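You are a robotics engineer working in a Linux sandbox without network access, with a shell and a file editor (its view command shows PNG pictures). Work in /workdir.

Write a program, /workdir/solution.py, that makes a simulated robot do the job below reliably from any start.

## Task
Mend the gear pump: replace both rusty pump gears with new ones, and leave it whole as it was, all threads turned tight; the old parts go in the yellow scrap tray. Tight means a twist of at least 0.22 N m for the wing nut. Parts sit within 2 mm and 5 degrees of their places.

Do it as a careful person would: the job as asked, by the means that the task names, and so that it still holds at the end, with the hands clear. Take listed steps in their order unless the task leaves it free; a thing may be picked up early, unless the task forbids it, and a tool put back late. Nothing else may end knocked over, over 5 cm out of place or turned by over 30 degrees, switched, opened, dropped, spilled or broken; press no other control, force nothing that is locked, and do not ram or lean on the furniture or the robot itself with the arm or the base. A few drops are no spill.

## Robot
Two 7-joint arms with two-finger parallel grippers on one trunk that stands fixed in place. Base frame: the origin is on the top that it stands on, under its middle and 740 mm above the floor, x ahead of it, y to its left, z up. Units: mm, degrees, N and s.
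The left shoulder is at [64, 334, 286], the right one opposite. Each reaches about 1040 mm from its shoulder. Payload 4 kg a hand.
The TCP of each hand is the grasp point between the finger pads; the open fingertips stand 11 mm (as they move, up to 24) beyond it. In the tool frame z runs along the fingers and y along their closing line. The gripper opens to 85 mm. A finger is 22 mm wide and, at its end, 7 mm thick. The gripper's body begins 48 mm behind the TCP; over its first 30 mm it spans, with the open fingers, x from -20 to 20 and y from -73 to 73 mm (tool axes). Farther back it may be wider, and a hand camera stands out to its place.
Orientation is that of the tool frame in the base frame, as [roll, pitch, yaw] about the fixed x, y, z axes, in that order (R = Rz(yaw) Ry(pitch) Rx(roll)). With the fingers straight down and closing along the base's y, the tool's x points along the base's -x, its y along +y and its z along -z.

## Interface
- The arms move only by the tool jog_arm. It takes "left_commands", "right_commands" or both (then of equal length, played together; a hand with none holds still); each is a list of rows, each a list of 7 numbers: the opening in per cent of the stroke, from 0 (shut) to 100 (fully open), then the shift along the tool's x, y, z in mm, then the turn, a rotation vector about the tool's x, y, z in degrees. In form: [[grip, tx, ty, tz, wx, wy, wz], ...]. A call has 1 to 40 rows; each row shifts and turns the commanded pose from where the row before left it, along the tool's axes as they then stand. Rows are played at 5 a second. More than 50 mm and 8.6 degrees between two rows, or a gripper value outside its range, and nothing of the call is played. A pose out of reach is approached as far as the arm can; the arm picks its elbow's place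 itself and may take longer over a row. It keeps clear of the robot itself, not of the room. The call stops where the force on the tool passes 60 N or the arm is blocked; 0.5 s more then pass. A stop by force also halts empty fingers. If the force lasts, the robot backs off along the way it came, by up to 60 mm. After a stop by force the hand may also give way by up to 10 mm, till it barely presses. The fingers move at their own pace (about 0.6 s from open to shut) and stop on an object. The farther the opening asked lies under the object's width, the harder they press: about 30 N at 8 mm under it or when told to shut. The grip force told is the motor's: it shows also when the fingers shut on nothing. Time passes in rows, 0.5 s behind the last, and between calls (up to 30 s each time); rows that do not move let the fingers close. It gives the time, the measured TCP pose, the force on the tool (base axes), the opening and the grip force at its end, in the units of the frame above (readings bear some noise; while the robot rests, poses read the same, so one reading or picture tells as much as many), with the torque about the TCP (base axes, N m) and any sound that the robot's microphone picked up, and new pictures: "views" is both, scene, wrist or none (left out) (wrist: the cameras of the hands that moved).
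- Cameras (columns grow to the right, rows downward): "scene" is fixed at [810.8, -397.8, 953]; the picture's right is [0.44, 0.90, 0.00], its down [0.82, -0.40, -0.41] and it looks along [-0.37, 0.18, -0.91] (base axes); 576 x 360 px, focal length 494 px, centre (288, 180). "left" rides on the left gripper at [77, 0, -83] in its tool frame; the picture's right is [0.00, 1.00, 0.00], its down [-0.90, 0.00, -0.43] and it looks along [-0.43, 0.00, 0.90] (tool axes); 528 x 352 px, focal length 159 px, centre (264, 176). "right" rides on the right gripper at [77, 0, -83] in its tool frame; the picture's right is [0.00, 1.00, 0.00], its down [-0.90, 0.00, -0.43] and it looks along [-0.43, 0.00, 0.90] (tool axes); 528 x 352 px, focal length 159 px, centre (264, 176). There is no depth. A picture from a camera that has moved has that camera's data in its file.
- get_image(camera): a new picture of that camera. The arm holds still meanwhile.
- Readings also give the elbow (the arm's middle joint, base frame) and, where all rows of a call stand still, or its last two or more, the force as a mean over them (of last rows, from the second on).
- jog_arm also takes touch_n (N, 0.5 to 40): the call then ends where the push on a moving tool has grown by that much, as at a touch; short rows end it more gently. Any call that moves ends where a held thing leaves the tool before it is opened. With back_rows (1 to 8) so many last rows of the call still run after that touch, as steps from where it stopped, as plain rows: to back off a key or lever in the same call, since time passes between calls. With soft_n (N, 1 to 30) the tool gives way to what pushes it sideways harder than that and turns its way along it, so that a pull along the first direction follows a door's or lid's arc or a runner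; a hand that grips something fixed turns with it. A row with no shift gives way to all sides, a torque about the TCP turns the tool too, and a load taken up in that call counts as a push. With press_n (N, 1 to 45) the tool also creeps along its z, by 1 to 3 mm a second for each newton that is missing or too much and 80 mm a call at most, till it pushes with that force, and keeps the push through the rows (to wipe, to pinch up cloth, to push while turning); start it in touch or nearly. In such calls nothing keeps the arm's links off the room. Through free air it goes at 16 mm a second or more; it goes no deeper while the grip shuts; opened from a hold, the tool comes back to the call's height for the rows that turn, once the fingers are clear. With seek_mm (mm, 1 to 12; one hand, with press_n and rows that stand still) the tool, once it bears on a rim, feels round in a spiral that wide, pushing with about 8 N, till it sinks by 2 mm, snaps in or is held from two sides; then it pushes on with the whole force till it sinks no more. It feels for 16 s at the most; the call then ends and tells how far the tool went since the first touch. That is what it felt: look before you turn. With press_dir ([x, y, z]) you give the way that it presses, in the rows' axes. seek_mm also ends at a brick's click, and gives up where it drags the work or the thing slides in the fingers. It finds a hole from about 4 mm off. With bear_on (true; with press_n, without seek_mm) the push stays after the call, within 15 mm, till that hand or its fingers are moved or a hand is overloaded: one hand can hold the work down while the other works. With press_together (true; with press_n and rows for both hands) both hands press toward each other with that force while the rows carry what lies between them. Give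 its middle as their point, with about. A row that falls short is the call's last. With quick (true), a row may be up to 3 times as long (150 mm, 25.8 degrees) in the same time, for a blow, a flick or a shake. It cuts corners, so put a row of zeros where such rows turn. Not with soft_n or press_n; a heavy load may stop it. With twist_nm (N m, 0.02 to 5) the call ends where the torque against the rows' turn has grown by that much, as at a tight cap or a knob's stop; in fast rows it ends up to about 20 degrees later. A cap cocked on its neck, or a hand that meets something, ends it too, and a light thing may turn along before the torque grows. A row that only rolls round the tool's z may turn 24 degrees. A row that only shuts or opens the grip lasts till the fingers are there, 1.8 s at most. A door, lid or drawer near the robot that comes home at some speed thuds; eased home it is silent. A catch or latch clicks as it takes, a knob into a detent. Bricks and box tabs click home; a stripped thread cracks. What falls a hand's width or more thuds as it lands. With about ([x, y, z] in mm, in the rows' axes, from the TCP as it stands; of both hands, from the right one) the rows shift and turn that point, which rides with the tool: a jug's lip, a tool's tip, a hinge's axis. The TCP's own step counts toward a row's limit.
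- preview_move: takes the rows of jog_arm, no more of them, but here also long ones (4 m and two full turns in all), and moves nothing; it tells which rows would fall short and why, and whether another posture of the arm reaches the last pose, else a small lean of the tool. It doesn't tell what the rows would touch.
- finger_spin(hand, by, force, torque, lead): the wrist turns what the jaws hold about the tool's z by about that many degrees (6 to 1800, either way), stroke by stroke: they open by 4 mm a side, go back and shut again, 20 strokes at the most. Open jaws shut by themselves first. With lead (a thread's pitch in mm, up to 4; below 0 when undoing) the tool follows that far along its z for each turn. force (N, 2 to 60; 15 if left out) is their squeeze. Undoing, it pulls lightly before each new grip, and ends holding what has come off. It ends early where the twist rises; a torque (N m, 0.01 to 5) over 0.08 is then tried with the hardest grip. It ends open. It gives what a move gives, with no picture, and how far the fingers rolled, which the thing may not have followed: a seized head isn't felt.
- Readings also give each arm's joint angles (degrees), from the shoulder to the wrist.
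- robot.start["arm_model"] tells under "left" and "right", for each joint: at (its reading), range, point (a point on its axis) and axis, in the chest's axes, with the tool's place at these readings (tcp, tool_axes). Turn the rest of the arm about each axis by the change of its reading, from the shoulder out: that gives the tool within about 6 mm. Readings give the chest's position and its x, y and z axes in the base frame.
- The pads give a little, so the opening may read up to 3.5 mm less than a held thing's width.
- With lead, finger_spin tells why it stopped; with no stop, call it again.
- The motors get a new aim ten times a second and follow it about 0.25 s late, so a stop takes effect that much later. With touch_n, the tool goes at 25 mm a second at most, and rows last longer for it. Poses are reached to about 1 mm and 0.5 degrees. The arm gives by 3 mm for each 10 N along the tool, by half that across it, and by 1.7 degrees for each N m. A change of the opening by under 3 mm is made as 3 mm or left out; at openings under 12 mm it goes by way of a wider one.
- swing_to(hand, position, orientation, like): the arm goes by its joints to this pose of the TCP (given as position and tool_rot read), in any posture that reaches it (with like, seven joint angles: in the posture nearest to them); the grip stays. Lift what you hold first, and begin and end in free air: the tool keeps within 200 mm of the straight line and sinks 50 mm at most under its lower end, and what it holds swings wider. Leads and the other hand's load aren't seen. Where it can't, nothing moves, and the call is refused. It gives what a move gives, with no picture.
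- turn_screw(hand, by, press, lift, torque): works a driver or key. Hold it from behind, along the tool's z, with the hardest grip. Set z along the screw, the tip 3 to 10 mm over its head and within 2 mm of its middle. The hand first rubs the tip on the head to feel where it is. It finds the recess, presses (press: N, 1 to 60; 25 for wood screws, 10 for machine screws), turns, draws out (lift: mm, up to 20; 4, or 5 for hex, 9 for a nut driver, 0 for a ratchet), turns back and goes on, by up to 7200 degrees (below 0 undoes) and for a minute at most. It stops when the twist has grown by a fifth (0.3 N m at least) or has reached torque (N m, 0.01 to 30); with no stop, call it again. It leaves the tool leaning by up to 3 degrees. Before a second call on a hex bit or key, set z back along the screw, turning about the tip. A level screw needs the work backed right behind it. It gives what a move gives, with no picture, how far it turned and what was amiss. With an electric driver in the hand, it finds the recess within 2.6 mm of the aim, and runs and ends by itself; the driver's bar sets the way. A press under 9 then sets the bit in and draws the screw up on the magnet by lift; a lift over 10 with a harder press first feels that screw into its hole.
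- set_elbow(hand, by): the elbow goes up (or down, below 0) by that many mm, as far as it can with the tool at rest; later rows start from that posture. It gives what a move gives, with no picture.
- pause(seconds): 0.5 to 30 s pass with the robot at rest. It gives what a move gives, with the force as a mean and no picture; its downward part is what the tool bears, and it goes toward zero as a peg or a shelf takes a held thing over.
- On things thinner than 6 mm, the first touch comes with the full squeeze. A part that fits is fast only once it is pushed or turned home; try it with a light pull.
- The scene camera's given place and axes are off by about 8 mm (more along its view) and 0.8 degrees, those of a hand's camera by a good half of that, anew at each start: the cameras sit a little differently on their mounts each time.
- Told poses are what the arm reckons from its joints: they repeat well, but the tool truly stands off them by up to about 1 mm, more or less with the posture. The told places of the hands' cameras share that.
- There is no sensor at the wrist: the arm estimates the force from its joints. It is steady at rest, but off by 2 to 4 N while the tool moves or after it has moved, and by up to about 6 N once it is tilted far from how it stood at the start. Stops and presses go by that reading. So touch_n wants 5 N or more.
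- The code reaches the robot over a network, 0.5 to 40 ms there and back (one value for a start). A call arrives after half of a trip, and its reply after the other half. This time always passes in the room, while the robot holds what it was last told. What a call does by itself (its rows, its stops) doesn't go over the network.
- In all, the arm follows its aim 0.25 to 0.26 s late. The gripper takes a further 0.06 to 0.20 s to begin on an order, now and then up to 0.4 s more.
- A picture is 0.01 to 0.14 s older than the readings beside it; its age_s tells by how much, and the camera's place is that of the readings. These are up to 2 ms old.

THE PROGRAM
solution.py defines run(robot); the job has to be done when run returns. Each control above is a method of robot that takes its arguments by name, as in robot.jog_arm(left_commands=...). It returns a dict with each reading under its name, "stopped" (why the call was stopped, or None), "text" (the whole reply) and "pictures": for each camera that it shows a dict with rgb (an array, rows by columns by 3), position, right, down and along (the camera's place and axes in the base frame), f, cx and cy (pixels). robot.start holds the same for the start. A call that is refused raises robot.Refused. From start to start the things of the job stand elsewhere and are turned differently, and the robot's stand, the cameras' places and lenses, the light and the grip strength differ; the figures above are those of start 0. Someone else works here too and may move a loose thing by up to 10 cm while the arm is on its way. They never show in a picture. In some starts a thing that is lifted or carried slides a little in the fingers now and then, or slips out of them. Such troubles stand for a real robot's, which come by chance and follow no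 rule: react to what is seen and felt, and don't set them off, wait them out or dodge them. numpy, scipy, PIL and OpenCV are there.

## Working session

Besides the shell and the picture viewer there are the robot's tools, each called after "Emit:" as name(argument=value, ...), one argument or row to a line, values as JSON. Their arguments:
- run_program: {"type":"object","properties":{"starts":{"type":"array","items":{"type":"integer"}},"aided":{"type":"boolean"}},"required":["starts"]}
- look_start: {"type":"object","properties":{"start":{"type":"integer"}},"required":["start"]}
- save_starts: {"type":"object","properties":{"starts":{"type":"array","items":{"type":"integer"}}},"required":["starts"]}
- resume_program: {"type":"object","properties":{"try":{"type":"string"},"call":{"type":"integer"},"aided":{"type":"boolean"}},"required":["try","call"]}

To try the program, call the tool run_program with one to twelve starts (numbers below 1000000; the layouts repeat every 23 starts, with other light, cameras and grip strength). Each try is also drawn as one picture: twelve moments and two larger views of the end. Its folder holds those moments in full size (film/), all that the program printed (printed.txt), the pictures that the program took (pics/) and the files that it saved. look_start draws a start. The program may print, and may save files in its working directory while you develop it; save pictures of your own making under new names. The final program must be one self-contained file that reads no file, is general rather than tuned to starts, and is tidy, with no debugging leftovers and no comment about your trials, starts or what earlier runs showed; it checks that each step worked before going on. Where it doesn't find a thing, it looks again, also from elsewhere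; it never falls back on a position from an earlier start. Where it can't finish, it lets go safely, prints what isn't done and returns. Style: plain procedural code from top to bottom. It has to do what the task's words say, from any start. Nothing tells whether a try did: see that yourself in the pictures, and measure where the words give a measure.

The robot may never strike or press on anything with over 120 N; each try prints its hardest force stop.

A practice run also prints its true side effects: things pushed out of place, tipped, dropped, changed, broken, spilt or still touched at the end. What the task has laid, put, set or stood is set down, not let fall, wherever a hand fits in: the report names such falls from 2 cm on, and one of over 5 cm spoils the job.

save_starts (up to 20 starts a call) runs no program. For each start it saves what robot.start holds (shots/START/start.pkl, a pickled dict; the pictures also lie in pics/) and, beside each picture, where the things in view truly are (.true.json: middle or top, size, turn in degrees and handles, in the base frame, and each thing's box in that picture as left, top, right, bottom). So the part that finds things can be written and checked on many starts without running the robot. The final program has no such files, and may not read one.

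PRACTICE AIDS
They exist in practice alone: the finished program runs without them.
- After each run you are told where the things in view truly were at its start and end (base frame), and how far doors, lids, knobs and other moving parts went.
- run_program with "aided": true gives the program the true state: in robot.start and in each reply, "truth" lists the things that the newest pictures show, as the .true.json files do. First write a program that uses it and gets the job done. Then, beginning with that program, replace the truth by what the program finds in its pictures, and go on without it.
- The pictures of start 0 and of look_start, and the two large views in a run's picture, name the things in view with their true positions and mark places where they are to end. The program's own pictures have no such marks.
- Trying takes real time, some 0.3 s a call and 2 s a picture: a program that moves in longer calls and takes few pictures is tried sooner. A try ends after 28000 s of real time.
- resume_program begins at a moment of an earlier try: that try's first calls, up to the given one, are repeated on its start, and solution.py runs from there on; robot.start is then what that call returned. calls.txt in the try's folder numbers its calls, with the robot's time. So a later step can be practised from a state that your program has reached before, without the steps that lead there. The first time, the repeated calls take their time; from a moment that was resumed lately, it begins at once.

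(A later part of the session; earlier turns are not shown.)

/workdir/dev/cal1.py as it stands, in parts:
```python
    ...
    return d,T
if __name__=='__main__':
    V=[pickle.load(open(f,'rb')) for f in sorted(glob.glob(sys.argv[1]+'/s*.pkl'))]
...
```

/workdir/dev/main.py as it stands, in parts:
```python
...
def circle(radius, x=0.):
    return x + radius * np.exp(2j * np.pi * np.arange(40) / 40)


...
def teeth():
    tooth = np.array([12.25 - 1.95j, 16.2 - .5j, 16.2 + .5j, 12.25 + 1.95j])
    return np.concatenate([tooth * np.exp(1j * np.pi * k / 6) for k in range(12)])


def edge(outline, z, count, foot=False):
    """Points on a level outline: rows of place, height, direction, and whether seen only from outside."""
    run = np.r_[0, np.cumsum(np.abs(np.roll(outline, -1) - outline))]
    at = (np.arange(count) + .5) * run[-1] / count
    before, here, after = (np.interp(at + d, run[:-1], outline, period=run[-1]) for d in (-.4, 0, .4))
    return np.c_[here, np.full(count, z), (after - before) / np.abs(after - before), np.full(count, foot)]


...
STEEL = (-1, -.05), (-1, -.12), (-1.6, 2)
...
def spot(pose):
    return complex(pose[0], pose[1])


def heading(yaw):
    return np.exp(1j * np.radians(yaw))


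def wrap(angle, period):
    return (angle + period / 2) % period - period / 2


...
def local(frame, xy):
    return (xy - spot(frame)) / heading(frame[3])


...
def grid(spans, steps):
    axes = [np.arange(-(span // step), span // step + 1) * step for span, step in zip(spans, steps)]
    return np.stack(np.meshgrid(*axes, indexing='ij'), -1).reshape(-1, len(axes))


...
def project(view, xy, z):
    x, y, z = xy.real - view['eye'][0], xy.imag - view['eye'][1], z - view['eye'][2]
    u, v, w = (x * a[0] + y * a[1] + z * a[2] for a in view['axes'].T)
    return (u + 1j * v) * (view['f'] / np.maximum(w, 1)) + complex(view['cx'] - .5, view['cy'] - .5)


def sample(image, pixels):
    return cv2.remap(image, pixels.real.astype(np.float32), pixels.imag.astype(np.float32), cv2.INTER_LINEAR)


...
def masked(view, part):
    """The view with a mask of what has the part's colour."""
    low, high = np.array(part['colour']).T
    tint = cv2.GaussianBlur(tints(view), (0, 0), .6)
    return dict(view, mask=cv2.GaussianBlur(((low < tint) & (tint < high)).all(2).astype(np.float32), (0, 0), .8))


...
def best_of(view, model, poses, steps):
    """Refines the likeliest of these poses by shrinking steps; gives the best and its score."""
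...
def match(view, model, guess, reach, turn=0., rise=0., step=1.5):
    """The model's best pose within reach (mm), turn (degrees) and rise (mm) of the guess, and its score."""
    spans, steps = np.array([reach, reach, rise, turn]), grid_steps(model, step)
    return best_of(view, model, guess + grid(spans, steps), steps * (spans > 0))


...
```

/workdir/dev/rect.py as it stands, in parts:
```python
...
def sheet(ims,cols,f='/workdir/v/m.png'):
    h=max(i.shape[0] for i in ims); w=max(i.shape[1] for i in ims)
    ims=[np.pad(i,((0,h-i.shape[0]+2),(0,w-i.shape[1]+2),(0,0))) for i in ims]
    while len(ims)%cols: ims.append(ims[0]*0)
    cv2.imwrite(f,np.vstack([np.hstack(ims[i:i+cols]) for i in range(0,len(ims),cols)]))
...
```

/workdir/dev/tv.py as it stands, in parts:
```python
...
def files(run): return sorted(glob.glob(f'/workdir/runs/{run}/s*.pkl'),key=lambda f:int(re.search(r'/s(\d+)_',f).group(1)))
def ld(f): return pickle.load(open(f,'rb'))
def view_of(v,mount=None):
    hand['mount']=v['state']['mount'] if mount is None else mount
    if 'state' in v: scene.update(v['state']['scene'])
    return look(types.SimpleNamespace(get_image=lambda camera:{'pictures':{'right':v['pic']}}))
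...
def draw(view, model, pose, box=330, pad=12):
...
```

```bash
cd /workdir; cut -c1-210 runs/019_start2/log.txt | head -120
```

```text
  36.1 cal [-0.3, 1.63, -1.2, 0.25, -0.05, 0.39] [474.92, -182.33, 12.0, 0.08] 0.48
  36.1 s007 find_board board  [ 475.7 -194.    12.     0.1] 0.42 err 0.7 1.0 12.0 0.1 
  41.3 TRUTH new pump gear [597.0, -318.0, 37.0] 0 [12.0, 61.0]
  41.3 s008 scan gear  [ 597.3 -317.7   12.    -5.2] 0.56 err 0.3 0.3 0.0 -0.2 
  42.7 TRUTH new pump gear [597.0, -318.0, 37.0] 0 [12.0, 61.0]
  42.7 s009 scan gear  [ 597.3 -317.1   12.    -5.2] 0.59 err 0.3 0.9 0.0 -0.2 
  43.9 TRUTH new pump gear [418.0, -287.0, 37.0] 0 [12.0, 61.0]
  43.9 s010 scan gear  [ 417.8 -285.8   12.    15.2] 0.32 err -0.2 1.2 0.0 -0.8 
  46.1 TRUTH new pump gear [418.0, -287.0, 37.0] 0 [12.0, 61.0]
  46.1 s011 scan gear  [ 418.5 -286.2   12.    16.1] 0.62 err 0.5 0.8 0.0 0.1 
  46.1 == pick_upright new gear
  48.5 s012 sight gear  [ 597.1 -317.2   12.    -5. ] 0.57 err 0.1 0.8 0.0 0.0 
  52.2 s013 pick gear  [ 597.2 -317.2   12.    -5. ] 0.56 err 0.2 0.8 0.0 0.0 
  63.4   jog drop-move [484.8, -282.6, 170.0] [-0.4, 1.6, -0.9] 0.11 17.9 ['heard: thud']
  65.6 DROP new gear (454.91692927006864-282.3324234300753j) 114 -> [494.0, -283.0, 29.0] 119
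  76.1 TRUTH new pump gear [494.0, -284.0, 29.0] 119 [0.0, 57.0]
  76.1 s020 scan gear 119 [ 490.7 -284.9   12.  -171.3] 0.78 err -3.3 -0.9 12.0 3.7 tilt 119 
  77.2 TRUTH new pump gear [494.0, -284.0, 29.0] 119 [0.0, 57.0]
  77.2 s021 scan gear 119 [ 490.5 -284.5   12.  -173.4] 0.76 err -3.5 -0.5 12.0 1.6 tilt 119 
  77.2 == pick_upright new gear
  78.5 s022 sight gear 119 [ 489.9 -284.6   12.  -172.7] 0.74 err -4.1 -0.6 12.0 2.3 tilt 119 
  82.9 s023 pick gear 119 [ 490.6 -285.1   12.  -172.7] 0.70 err -3.4 -1.1 12.0 2.3 tilt 119 
 111.5 TRUTH new pump gear [493.0, -288.0, 29.0] 90 [5.0, 53.0]
 111.5 s025 scan gear 90 [ 492.8 -291.7   12.   -88.6] 0.77 err -0.2 -3.7 7.0 0.4 tilt 90 
 114.7 s026 sight gear 90 [ 492.4 -292.8   12.   -89.1] 0.75 err -0.6 -4.8 7.0 -0.1 tilt 90 
 119.2 s027 pick gear 90 [ 492.3 -295.5   12.   -89.1] 0.53 err -0.7 -7.5 7.0 -0.1 tilt 90 
 147.2 TRUTH new pump gear [471.0, -297.0, 33.0] 45 [1.0, 65.0]
 147.2 s029 scan gear 39 [ 472.9 -297.6   12.   -37.7] 0.63 err 1.9 -0.6 11.0 -4.7 tilt 45 
 152.1 s030 sight gear 39 [ 473.  -297.4   12.   -44.8] 0.71 err 2.0 -0.4 11.0 -11.8 tilt 45 
 156.0 s031 pick gear 39 [ 474.8 -299.2   12.   -44.8] 0.59 err 3.8 -2.2 11.0 -11.8 tilt 45 
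 163.6   jog rise_to-move [473.1, -297.2, 149.4] [0.5, 1.3, -0.8] 0.01 15.1 ['stopped in row 5 (right hand): the held thing left the tool; the commanded pose is now the measured one']
 165.1 !! recover new gear [ 473.1 -297.2  133.4  -44.5    0.    -0.2] 15.1
 167.6 !! recover new gear [435.1 -97.5 133.5  -0.3  -0.   -0.3] 0.0
 170.3 s032 sight gear 39 [ 426.8 -105.8   12.   -35.9] 0.00 err 53.8 189.2 16.0 13.1 tilt 119 
 175.8 TRUTH new pump gear [373.0, -295.0, 29.0] 119 [-4.0, 61.0]
 175.8 s033 scan gear 119 [ 372.9 -298.6   12.   -85.2] 0.60 err -0.1 -3.6 16.0 -6.2 tilt 119 
 181.7 TRUTH new pump gear [373.0, -295.0, 29.0] 119 [-4.0, 61.0]
 181.7 s034 scan gear 119 [ 376.8 -294.5   12.     8.7] 0.73 err 3.8 0.5 16.0 -2.3 tilt 119 
 182.8 s035 sight gear 119 [ 377.  -294.5   12.     7.6] 0.73 err 4.0 0.5 16.0 -3.4 tilt 119 
 187.7 s036 pick gear 119 [ 377.4 -294.8   12.     7.6] 0.65 err 4.4 0.2 16.0 -3.4 tilt 119 
 217.7 TRUTH new pump gear [485.0, -289.0, 29.0] 90 [5.0, 53.0]
 217.7 s038 scan gear 90 [ 485.4 -292.9   12.   -90.4] 0.77 err 0.4 -3.9 7.0 -0.4 tilt 90 
 220.8 s039 sight gear 90 [ 485.1 -293.7   12.   -90.5] 0.77 err 0.1 -4.7 7.0 -0.5 tilt 90 
 225.4 s040 pick gear 90 [ 484.7 -296.1   12.   -90.5] 0.54 err -0.3 -7.1 7.0 -0.5 tilt 90 
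 254.1 TRUTH new pump gear [486.0, -265.0, 29.0] 119 [-4.0, 61.0]
 254.1 s042 scan gear 119 [ 485.6 -271.1   12.  -145.9] 0.56 err -0.4 -6.1 16.0 13.1 tilt 119 
 255.8 s043 sight gear 119 [ 485.4 -269.8   12.  -125.4] 0.68 err -0.6 -4.8 16.0 3.6 tilt 119 
 260.2 s044 pick gear 119 [ 483.7 -272.6   12.  -125.4] 0.53 err -2.3 -7.6 16.0 3.6 tilt 119 
 266.1 !! recover new gear [ 485.4 -270.2   31.5 -125.4   -0.2    0. ] 37.2
 267.0   jog rise_to-move [485.9, -270.1, 146.3] [0.3, 1.1, -1.2] 0.09 47.3 ['heard: thud, thud']
 270.0 s045 sight gear 119 [ 492.5 -268.5   12.  -129.7] 0.64 err -0.5 -4.5 14.0 1.3 tilt 118 
 274.3 s046 pick gear 119 [ 490.9 -270.7   12.  -129.7] 0.59 err -2.1 -6.7 14.0 1.3 tilt 118 
 302.9 TRUTH new pump gear [487.0, -286.0, 29.0] 90 [8.0, 50.0]
 302.9 s048 scan gear 90 [ 489.2 -289.    12.   -48.3] 0.76 err 2.2 -3.0 4.0 -0.3 tilt 90 
 307.2 s049 sight gear 90 [ 489.7 -289.2   12.   -48.1] 0.76 err 2.7 -3.2 4.0 -0.1 tilt 90 
 311.7 s050 pick gear 90 [ 492.7 -293.    12.   -48.1] 0.56 err 5.7 -7.0 4.0 -0.1 tilt 90 
 341.6 TRUTH new pump gear [482.0, -310.0, 33.0] 44 [-1.0, 67.0]
 341.6 s052 scan gear 39 [ 483.4 -316.6   12.   -69.3] 0.43 err 1.4 -6.6 13.0 4.7 tilt 44 
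 345.3 s053 sight gear 39 [ 485.2 -320.4   12.   -33.7] 0.36 err 1.2 -2.4 13.0 10.3 tilt 44 
 349.0 TRUTH new pump gear [485.0, -327.0, 33.0] 44 [-1.0, 67.0]
 349.0 s054 scan gear 39 [ 475.6 -329.9   12.  -116.1] 0.28 err -9.4 -2.9 13.0 -12.1 tilt 44 
 350.2 TRUTH new pump gear [485.0, -329.0, 33.0] 44 [-1.0, 67.0]
 350.2 s055 scan gear 39 [ 476.2 -327.6   12.   -88.8] 0.26 err -8.8 1.4 13.0 -14.8 tilt 44 
 353.5 s056 sight gear 39 [ 471.5 -335.    12.   -53.2] 0.26 err -8.5 0.0 13.0 -3.2 tilt 43 
 357.4 s057 pick gear 39 [ 480.8 -328.5   12.   -88.8] 0.22 err 0.8 6.5 13.0 -8.8 tilt 43 
 357.4 !! recover new gear [ 476.1 -327.    71.2  -88.8    0.    -0.1] 47.3
 361.6 s058 sight gear 39 [ 470.  -334.2   12.   -53.5] 0.31 err -10.0 0.8 13.0 -3.5 tilt 43 
 365.6 TRUTH new pump gear [480.0, -335.0, 33.0] 43 [-1.0, 67.0]
 365.6 s059 scan gear 39 [ 471.5 -335.    12.   -54.5] 0.29 err -8.5 0.0 13.0 -4.5 tilt 43 
 366.6 TRUTH new pump gear [480.0, -335.0, 33.0] 43 [-1.0, 67.0]
 366.6 s060 scan gear 39 [ 471.3 -335.1   12.   -50.8] 0.30 err -8.7 -0.1 13.0 -0.8 tilt 43 
 370.9 s061 sight gear 39 [ 470.6 -333.7   12.   -65.7] 0.31 err -9.4 1.3 13.0 14.3 tilt 43 
 374.8 s062 pick gear 39 [ 476.6 -333.1   12.   -50.8] 0.23 err -3.4 1.9 13.0 -0.8 tilt 43 
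 374.8 !! recover new gear [ 470.5 -334.8   71.2  -50.7    0.2   -0.1] 47.6
 378.1 s063 sight gear 39 [ 471.8 -333.8   12.   -49. ] 0.30 err -8.2 1.2 13.0 1.0 tilt 43 
 382.3 TRUTH new pump gear [480.0, -335.0, 33.0] 43 [-1.0, 67.0]
 382.3 s064 scan gear 39 [ 476.3 -332.9   12.   -22.2] 0.31 err -3.7 2.1 13.0 -2.2 tilt 43 
 383.4 TRUTH new pump gear [480.0, -335.0, 33.0] 43 [-1.0, 67.0]
 383.4 s065 scan gear 39 [ 470.5 -334.8   12.   -67.1] 0.32 err -9.5 0.2 13.0 12.9 tilt 43 
 387.2 s066 sight gear 39 [ 470.1 -333.1   12.   -63.7] 0.32 err -9.9 1.9 13.0 -13.7 tilt 43 
 391.1 s067 pick gear 39 [ 475.7 -330.1   12.   -67.1] 0.23 err -4.3 4.9 13.0 12.9 tilt 43 
 391.1 !! recover new gear [ 470.2 -334.3   70.2  -67.1    0.    -0. ] 47.6
 394.4 s068 sight gear 39 [ 470.6 -333.4   12.   -55.7] 0.31 err -9.4 1.6 13.0 -5.7 tilt 43 
 398.2 TRUTH new pump gear [480.0, -335.0, 33.0] 43 [-1.0, 67.0]
 398.2 s069 scan gear 39 [ 476.7 -334.1   12.   -25.7] 0.31 err -3.3 0.9 13.0 -5.7 tilt 43 
 399.3 TRUTH new pump gear [480.0, -335.0, 33.0] 43 [-1.0, 67.0]
 399.3 s070 scan gear 39 [ 470.7 -335.8   12.   -66.4] 0.32 err -9.3 -0.8 13.0 13.6 tilt 43 
 403.1 s071 sight gear 39 [ 470.4 -333.4   12.   -63.2] 0.32 err -9.6 1.6 13.0 -13.2 tilt 43 
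 407.1 s072 pick gear 39 [ 476.  -330.6   12.   -66.4] 0.23 err -4.0 4.4 13.0 13.6 tilt 43 
 408.1 == pick_upright new gear
 413.5 s073 sight gear  [ 421.1 -287.2   12.    21.9] 0.03 err -58.9 47.8 13.0 11.9 tilt 43 
 414.7 TRUTH new pump gear [542.0, -233.0, -723.0] 90 [-745.0, -701.0]
 414.7 s074 scan gear 90 [ 531.4 -224.6   28.    -0. ] 0.06 err -10.6 8.4 773.0 -3.0 tilt 90 
 416.3 TRUTH new pump gear [542.0, -233.0, -723.0] 90 [-745.0, -701.0]
 416.3 s075 scan gear 90 [ 531.4 -223.2   28.    -6.5] 0.12 err -10.6 9.8 773.0 -9.5 tilt 90 
 421.8 s076 sight gear 90 [ 523.2 -221.3   28.    -0.8] 0.24 err -18.8 11.7 773.0 -3.8 tilt 90 
 425.6 s077 pick gear 90 [ 526.2 -222.9   28.    -6.5] 0.11 err -15.8 10.1 773.0 -9.5 tilt 90 
 425.6 !! recover new gear [ 532.4 -223.5   74.9   -6.6   -0.2    0.3] 47.6
 429.3 s078 sight gear 90 [ 523.2 -220.7   28.     0.4] 0.24 err -18.8 12.3 773.0 -2.6 tilt 90 
 434.9 TRUTH new pump gear [542.0, -233.0, -723.0] 90 [-745.0, -701.0]
 434.9 s079 scan gear 90 [ 531.4 -222.9   28.    -6.5] 0.13 err -10.6 10.1 773.0 -9.5 tilt 90 
 435.9 TRUTH new pump gear [542.0, -233.0, -723.0] 90 [-745.0, -701.0]
 435.9 s080 scan gear 90 [ 531.4 -223.2   28.    -6.5] 0.13 err -10.6 9.8 773.0 -9.5 tilt 90 
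 441.4 s081 sight gear 90 [ 523.2 -220.7   28.     1. ] 0.24 err -18.8 12.3 773.0 -2.0 tilt 90 
 445.2 s082 pick gear 90 [ 526.2 -223.    28.    -6.5] 0.11 err -15.8 10.0 773.0 -9.5 tilt 90 
 445.2 !! recover new gear [ 532.1 -223.4   74.8   -6.5    0.1    0.2] 47.6
 449.2 s083 sight gear 90 [ 523.2 -220.9   28.     0.2] 0.25 err -18.8 12.1 773.0 -2.8 tilt 90 
 454.6 TRUTH new pump gear [542.0, -233.0, -723.0] 90 [-745.0, -701.0]
 454.6 s084 scan gear 90 [ 531.4 -222.7   28.    -6.5] 0.13 err -10.6 10.3 773.0 -9.5 tilt 90 
 455.9 TRUTH new pump gear [542.0, -233.0, -723.0] 90 [-745.0, -701.0]
 455.9 s085 scan gear 90 [ 531.4 -223.2   28.    -6.5] 0.14 err -10.6 9.8 773.0 -9.5 tilt 90 
 461.4 s086 sight gear 90 [ 523.2 -221.3   28.    -0.5] 0.24 err -18.8 11.7 773.0 -3.5 tilt 90 
 465.2 s087 pick gear 90 [ 526.2 -222.6   28.    -6.5] 0.11 err -15.8 10.4 773.0 -9.5 tilt 90 
 465.2 !! recover new gear [ 532.4 -223.6   75.1   -6.6   -0.2   -0. ] 47.6
 469.3 s088 sight gear 90 [ 523.2 -220.    28.     1.2] 0.24 err -18.8 13.0 773.0 -1.8 tilt 90 
 474.8 TRUTH new pump gear [542.0, -233.0, -723.0] 90 [-745.0, -701.0]
 474.8 s089 scan gear 90 [ 531.4 -223.2   28.    -6.5] 0.13 err -10.6 9.8 773.0 -9.5 tilt 90 
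 475.9 TRUTH new pump gear [542.0, -233.0, -723.0] 90 [-745.0, -701.0]
 475.9 s090 scan gear 90 [ 531.4 -222.9   28.    -6.5] 0.14 err -10.6 10.1 773.0 -9.5 tilt 90 
 481.4 s091 sight gear 90 [ 523.2 -220.9   28.    -0.7] 0.24 err -18.8 12.1 773.0 -3.7 tilt 90 
```

View /workdir/runs/019_start2/film.png

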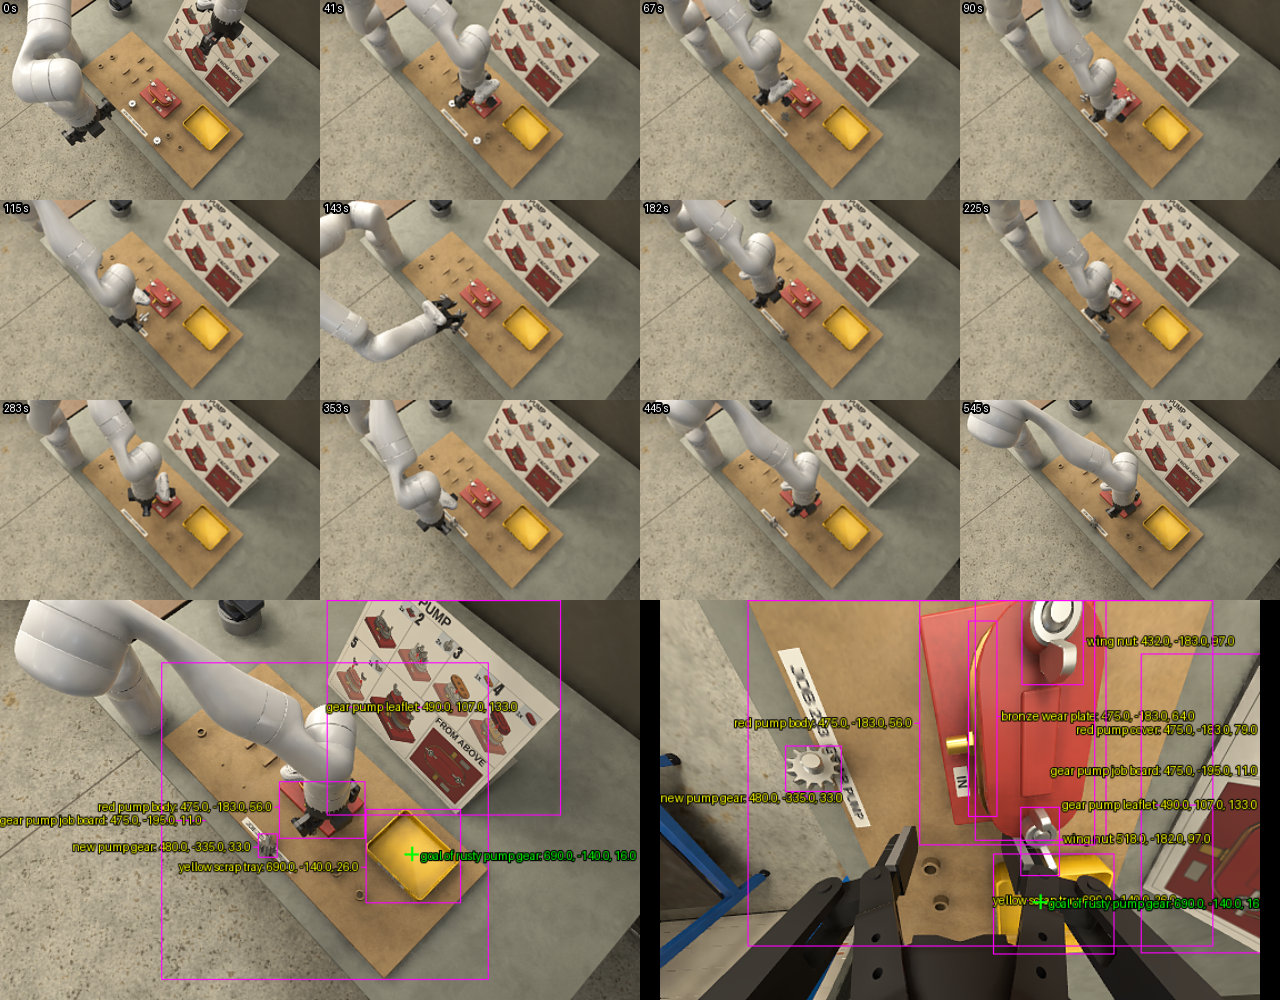

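```bash
cd /workdir && cat > dev/p6.py <<'E'
from tv import *
import sys
A=files('019_start2'); ims=[]
for k in (14,15,16,17,18,19,22,23,25,26,27,29,30,31,32,35,42,43,44,45,49,52,53,54,56,57,58,63):
    v=ld(A[k-1]); w=view_of(v)
    t=[t for t in v['truth'] if t['name']=='new pump gear' and t['tilt']]
    if not t: continue
    t=t[0]; p=project(w,np.array([spot(t['centre'])]),t['centre'][2])[0]
    x,y=int(p.real),int(p.imag)
    im=np.pad(w['rgb'],((60,60),(60,60),(0,0)))[y+25:y+95,x+25:x+95,::-1]
    im=cv2.resize(im,None,fx=2.6,fy=2.6,interpolation=cv2.INTER_CUBIC).copy()
    cv2.putText(im,f"{k} t{t['tilt']}",(2,14),0,.5,(0,255,255),1); ims.append(im)
sheet(ims,7)
E
cd dev && python p6.py
```

```text
(no output)
```

View /workdir/v/m.png

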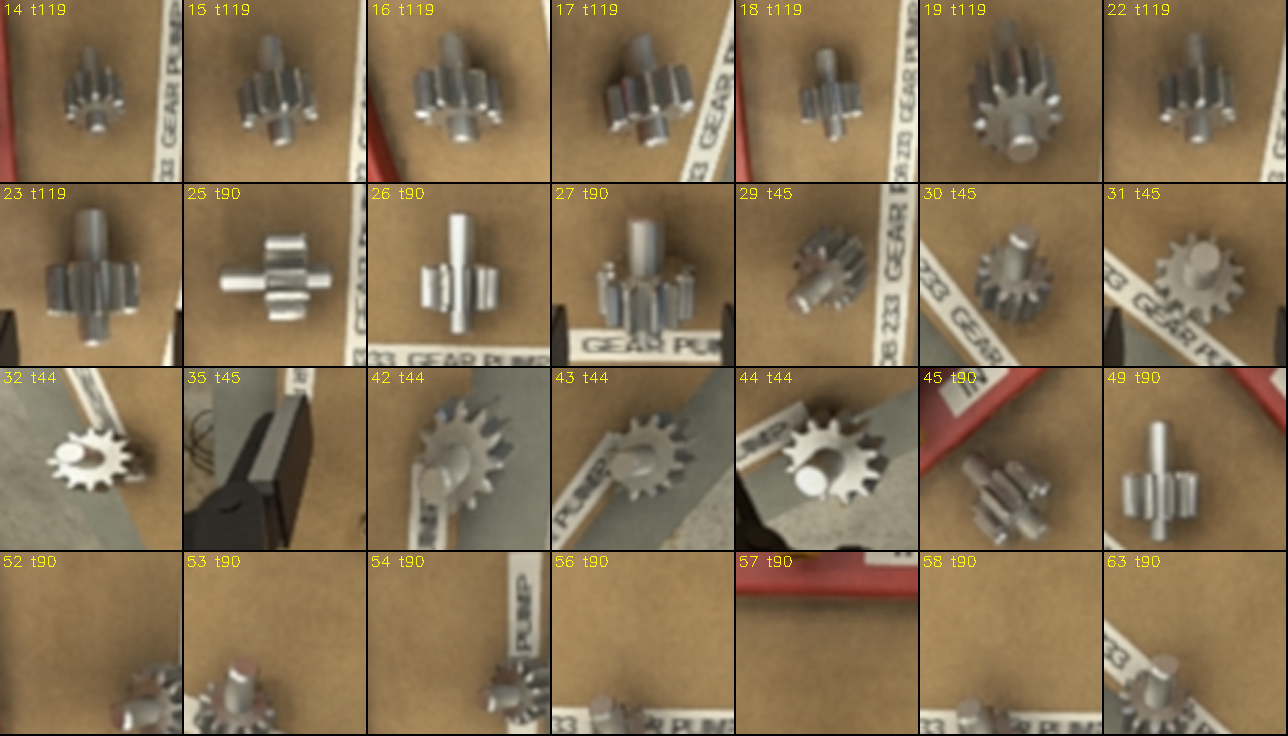

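```bash
cd /workdir
cat > dev/p7.py <<'E'
from tv import *
from scipy.ndimage import distance_transform_edt as edt
def lying2(solid, centre, tilt, wi=4, wo=4):
    axis = np.arange(-40., 41)
    cells = np.stack(np.meshgrid(axis, axis, axis, indexing='ij'), -1)
    body = Rotation.from_euler('y', tilt, degrees=True).apply(cells.reshape(-1, 3)) + [0, 0, centre]
    filled = solid(*body.T).reshape(cells.shape[:3])
    low = axis[filled.any((0, 1))][0] - .5
    shade = filled.any(2)
    heights = (filled @ axis) / np.maximum(filled.sum(2), 1) - low
    away, nearest = edt(~shade, return_indices=True)
    weights = np.where(shade, 1.*(edt(shade) <= wi), -1. * (away <= wo))
    m = np.c_[(cells[:, :, 0] @ [1, 1j, 0]).ravel(), heights[tuple(nearest)].ravel(), weights.ravel()]
    keep=(np.indices(shade.shape).sum(0)%2==0).ravel()
    return m[(weights.ravel() != 0)&keep]
def items(run,ks,name='new pump gear'):
    A=files(run)
    for k in ks:
        v=ld(A[k-1]); w=view_of(v); w=masked(w,dict(colour=STEEL))
        for t in v['truth']:
            if t['name']==name and t['tilt'] and t['centre'][2]>0:
                p=project(w,np.array([spot(t['centre'])]),t['centre'][2])[0]
                if 20<p.imag<200 and abs(spot(w['eye'])-spot(t['centre']))<130: yield k,w,t
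if __name__=='__main__':
  ims=[]
  for wi,wo in((4,4),(2.5,2.5),(30,5)):
    M={t:lying2(gear_solid,19,t,wi,wo) for t in(44,90,119)}; print(wi,wo,len(M[44]))
    for k,w,t in items('019_start2',[14,15,16,17,18,19,22,23,25,26,27,29,30,31,35,42,43,45,48,49,52,53,56,58]):
        r=[match(w,m,np.r_[t['centre'][:2],12,0.],9,180,step=4) for m in M.values()]
        b=int(np.argmax([x[1] for x in r])); ok=abs(list(M)[b]-t['tilt'])<8
        print(k,t['tilt'],'off %.0f'%abs(spot(w['eye'])-spot(t['centre'])),' '.join('%.2f/%4.0f'%(m,wrap(p[3],360)) for p,m in r),'' if ok else 'WRONG')
        if wi==4: ims.append(draw(dict(w,rgb=(w['rgb']*.5+np.dstack([w['mask']*120]*3)).astype(np.uint8)),list(M.values())[b],r[b][0],180))
  sheet(ims,7)
E
cd dev && python p7.py | awk 'NF==3{c++} {a[c]=a[c] $0 "\n"} END{for(i=1;i<=c;i++) printf "%s", a[i] > "/tmp/c" i}'; paste /tmp/c1 /tmp/c2 /tmp/c3 | expand -t 8 | cut -c1-200
```

```text
4 4 464 2.5 2.5 262     30 5 852
14 119 off 25 0.58/-174 0.56/-174 0.59/-173     14 119 off 25 0.40/-169 0.35/-174 0.39/-173 WRONG       14 119 off 25 0.77/-170 0.69/-174 0.78/-173 
14 119 off 97 0.51/ 141 0.41/-179 0.49/   8 WRONG       14 119 off 97 0.34/ 128 0.22/ 129 0.30/   7 WRONG       14 119 off 97 0.69/ 140 0.56/-178 0.66/ -48 WRONG
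15 119 off 15 0.53/-174 0.60/-172 0.60/-174 WRONG       15 119 off 15 0.37/-174 0.38/-173 0.41/-176     15 119 off 15 0.70/-174 0.73/-172 0.76/-173 
16 119 off 111 0.47/ 112 0.49/-179 0.50/-166    16 119 off 111 0.26/  15 0.33/ 161 0.31/ -76 WRONG      16 119 off 111 0.65/ -87 0.60/-179 0.63/-167 WRONG
17 119 off 112 0.41/  82 0.47/-157 0.48/-174    17 119 off 112 0.29/ -39 0.28/-156 0.34/-173    17 119 off 112 0.52/ -26 0.60/-158 0.62/-171 
18 119 off 104 0.48/ 150 0.62/-172 0.62/-172    18 119 off 104 0.31/ 151 0.42/-172 0.43/-171    18 119 off 104 0.65/ 141 0.72/-172 0.77/-172 
19 119 off 56 0.60/   5 0.52/-166 0.60/-170     19 119 off 56 0.44/   5 0.34/  13 0.42/-167 WRONG       19 119 off 56 0.75/   4 0.64/-165 0.76/-168 
19 119 off 66 0.54/ 146 0.44/-103 0.50/ -38 WRONG       19 119 off 66 0.39/ 123 0.25/ 124 0.31/   2 WRONG       19 119 off 66 0.74/ 143 0.59/-104 0.71/ -41 WRONG
22 119 off 11 0.53/-173 0.61/-171 0.58/-173 WRONG       22 119 off 11 0.36/-176 0.39/-170 0.38/-175 WRONG       22 119 off 11 0.70/-171 0.74/-171 0.75/-172 
23 119 off 73 0.50/ 148 0.63/-172 0.67/-171     23 119 off 73 0.34/ 152 0.43/-171 0.48/-171     23 119 off 73 0.67/ 147 0.73/-172 0.80/-172 
25 90 off 9 0.44/  39 0.66/ -88 0.51/ -87       25 90 off 9 0.31/  38 0.46/ -88 0.34/ -84       25 90 off 9 0.65/ 145 0.75/ -88 0.69/ -87 
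25 119 off 125 0.50/ 142 0.47/ 148 0.45/ -59 WRONG      25 119 off 125 0.33/ 139 0.30/ 148 0.24/   1 WRONG      25 119 off 125 0.70/ 138 0.62/ 147 0.67/ -60 WRONG
26 90 off 10 0.42/ -41 0.65/ -89 0.52/ -89      26 90 off 10 0.32/ -97 0.44/ -89 0.35/ -93      26 90 off 10 0.65/ -36 0.74/ -89 0.69/ -89 
26 119 off 121 0.52/-134 0.46/ 136 0.46/ -53 WRONG      26 119 off 121 0.38/-133 0.29/ 149 0.32/  69 WRONG      26 119 off 121 0.71/ 141 0.60/ 137 0.68/ -53 WRONG
27 90 off 72 0.38/ -49 0.41/ -83 0.40/ -82      27 90 off 72 0.26/ -96 0.29/ -95 0.28/ 141      27 90 off 72 0.48/ -47 0.48/ -87 0.50/ -93 WRONG
29 45 off 27 0.46/ -43 0.46/ -41 0.51/ -37 WRONG        29 45 off 27 0.32/ 157 0.19/ 158 0.27/ 142      29 45 off 27 0.62/-177 0.57/ -41 0.64/ -38 WRONG
29 119 off 125 0.51/ 142 0.46/ 136 0.46/ -51 WRONG      29 119 off 125 0.33/ 142 0.28/ 137 0.27/  -9 WRONG      29 119 off 125 0.71/ 139 0.61/ 138 0.67/ -53 WRONG
30 45 off 12 0.55/ -48 0.52/ -51 0.48/ -48      30 45 off 12 0.38/ -47 0.33/ -54 0.32/ 151      30 45 off 12 0.70/ -47 0.63/ -50 0.66/ -49 
30 119 off 89 0.56/-127 0.45/-104 0.51/  60 WRONG       30 119 off 89 0.45/-144 0.29/ 147 0.32/  89 WRONG       30 119 off 89 0.71/ 148 0.57/-104 0.66/ -38 WRONG
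31 45 off 75 0.45/ -17 0.38/ -24 0.41/ 153      31 45 off 75 0.29/ 162 0.21/ 131 0.27/ 154      31 45 off 75 0.57/ -13 0.49/ -20 0.54/ 154 
31 119 off 69 0.56/-106 0.43/ -94 0.53/  15 WRONG       31 119 off 69 0.39/-118 0.27/ 174 0.38/  93 WRONG       31 119 off 69 0.64/ 141 0.56/ -93 0.64/   7 
35 119 off 10 0.52/  10 0.53/   9 0.60/   8     35 119 off 10 0.36/   7 0.33/   6 0.43/   7     35 119 off 10 0.67/   8 0.65/  11 0.74/   8 
42 44 off 64 0.32/-167 0.28/ 166 0.28/-179      42 44 off 64 0.22/ 171 0.19/ 165 0.21/ 156      42 44 off 64 0.36/ -42 0.32/ 166 0.37/ -41 WRONG
42 119 off 32 0.35/  97 0.41/ -92 0.32/ -92 WRONG       42 119 off 32 0.23/ 148 0.25/ -93 0.21/ 154 WRONG       42 119 off 32 0.59/  41 0.58/ -92 0.56/ 131 WRONG
43 44 off 89 0.28/-169 0.24/ -60 0.26/ 165      43 44 off 89 0.21/-168 0.14/ 173 0.19/ 166      43 44 off 89 0.32/-168 0.30/ 175 0.35/ 166 WRONG
43 119 off 12 0.48/-101 0.53/ -94 0.42/ -74 WRONG       43 119 off 12 0.32/  44 0.32/ -81 0.27/   4 WRONG       43 119 off 12 0.71/-138 0.66/ -93 0.68/ -76 WRONG
45 118 off 6 0.49/ -71 0.57/ -78 0.50/ -70 WRONG        45 118 off 6 0.35/ -66 0.39/ -80 0.34/ -68 WRONG        45 118 off 6 0.69/ -69 0.70/ -77 0.72/ -73 
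48 90 off 14 0.42/ -44 0.63/ -48 0.45/ -48      48 90 off 14 0.30/  76 0.43/ -48 0.29/ -51      48 90 off 14 0.65/-109 0.73/ -48 0.65/ -48 
49 90 off 11 0.43/ -42 0.65/ -47 0.55/ -48      49 90 off 11 0.32/ -56 0.46/ -48 0.36/ -50      49 90 off 11 0.66/-102 0.74/ -47 0.71/ -47 
52 44 off 22 0.37/ -77 0.38/ -68 0.34/ -61 WRONG        52 44 off 22 0.24/ 135 0.17/ 120 0.19/ 136      52 44 off 22 0.46/ -78 0.46/ -69 0.45/ -66 WRONG
53 44 off 16 0.30/ 158 0.27/-175 0.31/ 167 WRONG        53 44 off 16 0.21/-144 0.18/ 176 0.23/ 167 WRONG        53 44 off 16 0.33/-166 0.36/ -67 0.35/ 169 WRONG
56 43 off 22 0.23/ -33 0.24/ -36 0.24/-163 WRONG        56 43 off 22 0.13/-159 0.14/-170 0.15/-168 WRONG        56 43 off 22 0.28/ -34 0.29/ -37 0.29/ -17 WRONG
58 43 off 23 0.24/ -34 0.26/  -1 0.24/ -22 WRONG        58 43 off 23 0.13/-159 0.13/-168 0.16/-169 WRONG        58 43 off 23 0.30/ -37 0.31/  -1 0.31/ -15 WRONG
```

View /workdir/v/m.png

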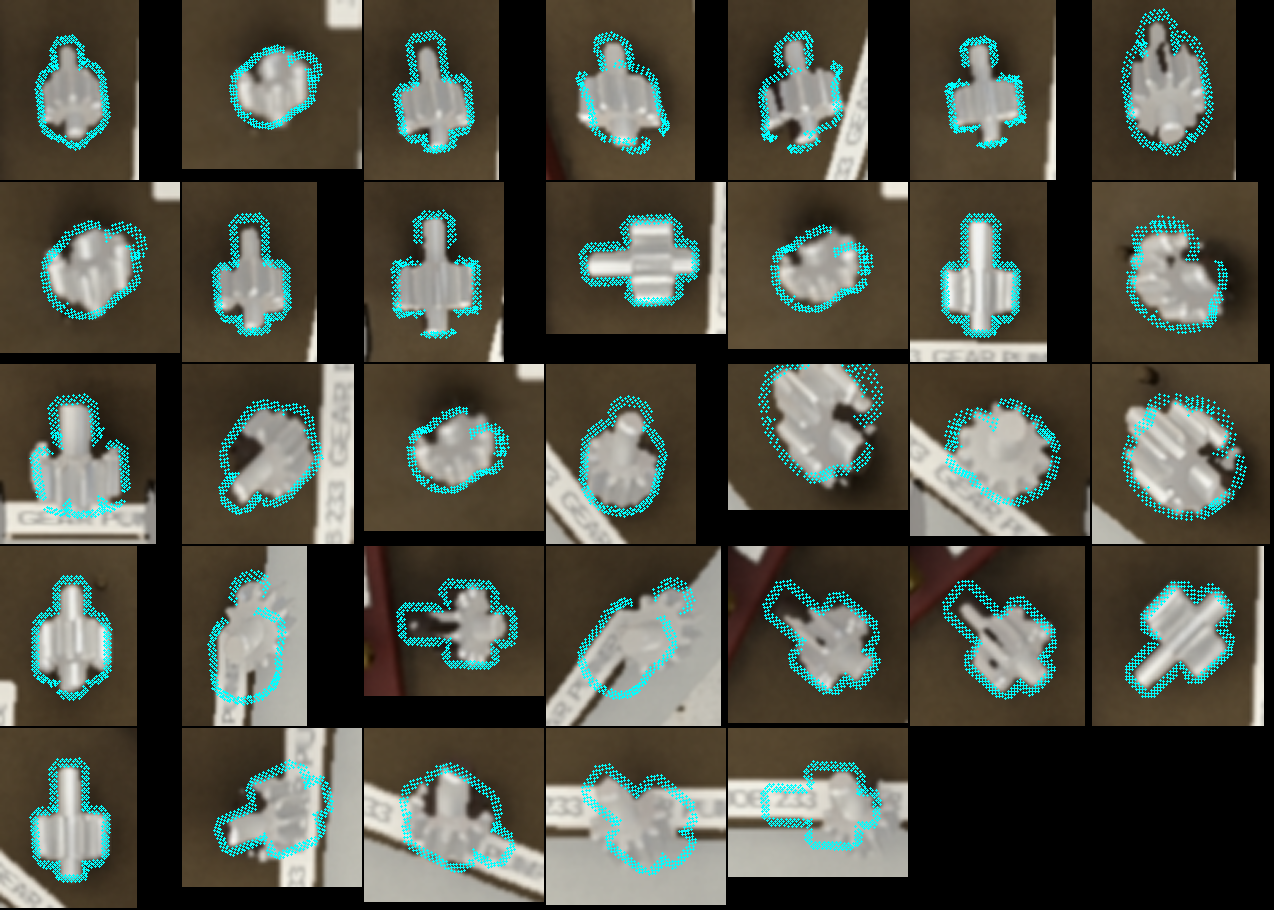

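```bash
cd /workdir && cat > dev/p8.py <<'E'
from tv import *
from p7 import items
def e3(outline,z,count,n=0):
    m=edge(outline,z,count); return np.c_[m[:,0].real,m[:,0].imag,m[:,1].real,m[:,2].real,m[:,2].imag,0*m[:,1].real,np.tile([0,0,n],(count,1))]
def rod(xy,z0,z1,count,n=0j):
    return np.array([[xy.real,xy.imag,z,0,0,1,n.real,n.imag,0] for z in np.linspace(z0,z1,count)])
def gear3(tilt,spin,tips=3,star=72,limb=1):
    t=heading(spin)
    m=[e3(teeth()*t,29,star,1),e3(teeth()*t,9,star,-1),e3(circle(5.3),49,14),e3(circle(5.3),0,14,-1)]
    if tips: m+=[rod(16*heading(spin+30*k),11,27,tips,heading(spin+30*k)) for k in range(12)]
    m+=[rod(s*6j,33,47,10*limb) for s in(1,-1)]
    m=np.vstack(m); m[:,2]-=19
    R=Rotation.from_euler('y',-tilt,degrees=True)
    m=R.apply(m.reshape(-1,3)).reshape(-1,9); m[:,2]-=m[:,2].min(); return m
def score3(view,m,poses):
    poses=np.atleast_2d(poses)
    if len(poses)>200: return np.concatenate([score3(view,m,poses[k:k+200]) for k in range(0,len(poses),200)])
    turn=heading(poses[:,3:]); xy=(m[:,0]+1j*m[:,1])*turn+poses[:,:1]+1j*poses[:,1:2]; z=m[:,2]+poses[:,2:3]
    px=project(view,xy,z); sl=(project(view,xy+(m[:,3]+1j*m[:,4])*turn,z+m[:,5])-px)**2
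    f=sample(view['field'],2*px+.5+.5j); fit=(f[...,0]*sl.real+f[...,1]*sl.imag)/(np.abs(sl)+1e-9)
    e=spot(view['eye'])-xy; n=(m[:,6]+1j*m[:,7])*turn
    c=((e*n.conj()).real+(view['eye'][2]-z)*m[:,8])/np.hypot(np.abs(e),view['eye'][2]-z)
    seen=np.where(np.abs(m[:,6:]).sum(1)>0,np.clip(2*c,0,1),1)
    return (fit*seen).sum(1)/np.sqrt(seen.sum(1)*100)
main.score=lambda v,m,p: np.mean([score3(x,m,p) for x in v],0) if isinstance(v,list) else score3(v,m,p)
def match3(w,m,g,reach): 
    st=np.array([2,2,1,8.]); return best_of(w,m,g+grid([reach,reach,0,180],st),st*[1,1,0,1])
def draw3(w,m,p,box=180):
    mm=np.c_[m[:,0]+1j*m[:,1],m[:,2],m[:,2]*0,m[:,2]*0]; e=np.r_[local(p,spot(w['eye'])).real,local(p,spot(w['eye'])).imag,w['eye'][2]]
    return draw(w,mm[m[:,6:]@e>=0],p,box)
if __name__=='__main__':
  ims=[]
  M={t:[gear3(t,s) for s in(0,7.5,15,22.5)] for t in(44,90,119)}
  for k,w,t in items('019_start2',[14,15,16,17,18,19,22,23,25,26,27,29,30,31,35,42,43,45,48,49,52,53,56,58]):
        r=[max([match3(w,m,np.r_[t['centre'][:2],12,0.],8)+(i,) for i,m in enumerate(ms)],key=lambda x:x[1]) for ms in M.values()]
        b=int(np.argmax([x[1] for x in r])); ok=abs(list(M)[b]-t['tilt'])<8
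        print(k,t['tilt'],'off %3.0f'%abs(spot(w['eye'])-spot(t['centre'])),' '.join('%.2f/%4.0f/%d'%(m,wrap(p[3],360),i) for p,m,i in r),'' if ok else 'WRONG')
        ims.append(draw3(w,list(M.values())[b][r[b][2]],r[b][0]))
  sheet(ims,7)
E
cd dev && time python p8.py
```

```text
14 119 off  25 0.14/  14/1 0.15/-178/0 0.19/-178/1 
14 119 off  97 0.17/-172/2 0.16/  15/3 0.20/-172/2 
15 119 off  15 0.14/-168/3 0.18/   9/3 0.19/-176/1 
16 119 off 111 0.17/ 116/0 0.17/  -3/3 0.21/-169/2 
17 119 off 112 0.15/  -4/0 0.17/  26/2 0.16/-167/3 WRONG
18 119 off 104 0.17/-179/3 0.12/ 171/3 0.20/ 177/0 
19 119 off  56 0.21/  -2/3 0.15/  17/1 0.25/-168/1 
19 119 off  66 0.18/-172/2 0.15/  33/1 0.21/  13/1 
22 119 off  11 0.16/   7/0 0.18/  16/0 0.14/-156/0 WRONG
23 119 off  73 0.17/-173/2 0.11/-177/1 0.26/-174/3 
25 90 off   9 0.14/ -95/0 0.27/  90/3 0.16/ -86/1 
25 119 off 125 0.26/-173/1 0.15/ 164/2 0.26/  12/1 
26 90 off  10 0.18/ -95/3 0.27/ -96/0 0.17/ -92/1 
26 119 off 121 0.26/-171/3 0.18/ 173/0 0.27/  19/2 
27 90 off  72 0.17/ -88/2 0.22/ -89/1 0.25/ -79/3 WRONG
29 45 off  27 0.20/ -47/1 0.18/ 133/1 0.18/ -58/0 
29 119 off 125 0.24/-178/2 0.14/-143/1 0.23/  12/1 WRONG
30 45 off  12 0.29/ -46/1 0.17/  88/0 0.19/ -57/3 
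30 119 off  89 0.23/-166/3 0.17/  19/0 0.31/  11/1 
31 45 off  75 0.38/ -52/2 0.15/  82/3 0.20/ 134/3 
31 119 off  69 0.20/-161/3 0.16/ -23/2 0.27/   9/1 
35 119 off  10 0.17/  37/3 0.23/-162/0 0.15/ 178/3 WRONG
42 44 off  64 0.30/ -46/2 0.17/   4/1 0.18/  -3/1 
42 119 off  32 0.17/ 104/2 0.18/  99/3 0.27/ -88/3 
43 44 off  89 0.35/ -54/3 0.16/  -3/1 0.20/ 130/3 
43 119 off  12 0.16/  87/2 0.20/  88/1 0.19/ -89/3 WRONG
45 118 off   6 0.15/ -78/2 0.21/  93/3 0.15/ -61/2 WRONG
48 90 off  14 0.16/ 133/3 0.22/ -47/0 0.18/ 143/3 
49 90 off  11 0.16/ 132/2 0.22/ -52/0 0.17/ -33/1 
52 44 off  22 0.25/ -75/3 0.20/  88/1 0.25/ -73/1 
53 44 off  16 0.27/ -75/3 0.22/   0/0 0.21/ -82/1 
56 43 off  22 0.28/ -60/0 0.21/  -0/3 0.20/-179/2 
58 43 off  23 0.28/ -59/0 0.21/  -1/0 0.22/-178/2 
real	0m16.566s
user	0m16.713s
sys	0m0.208s
```

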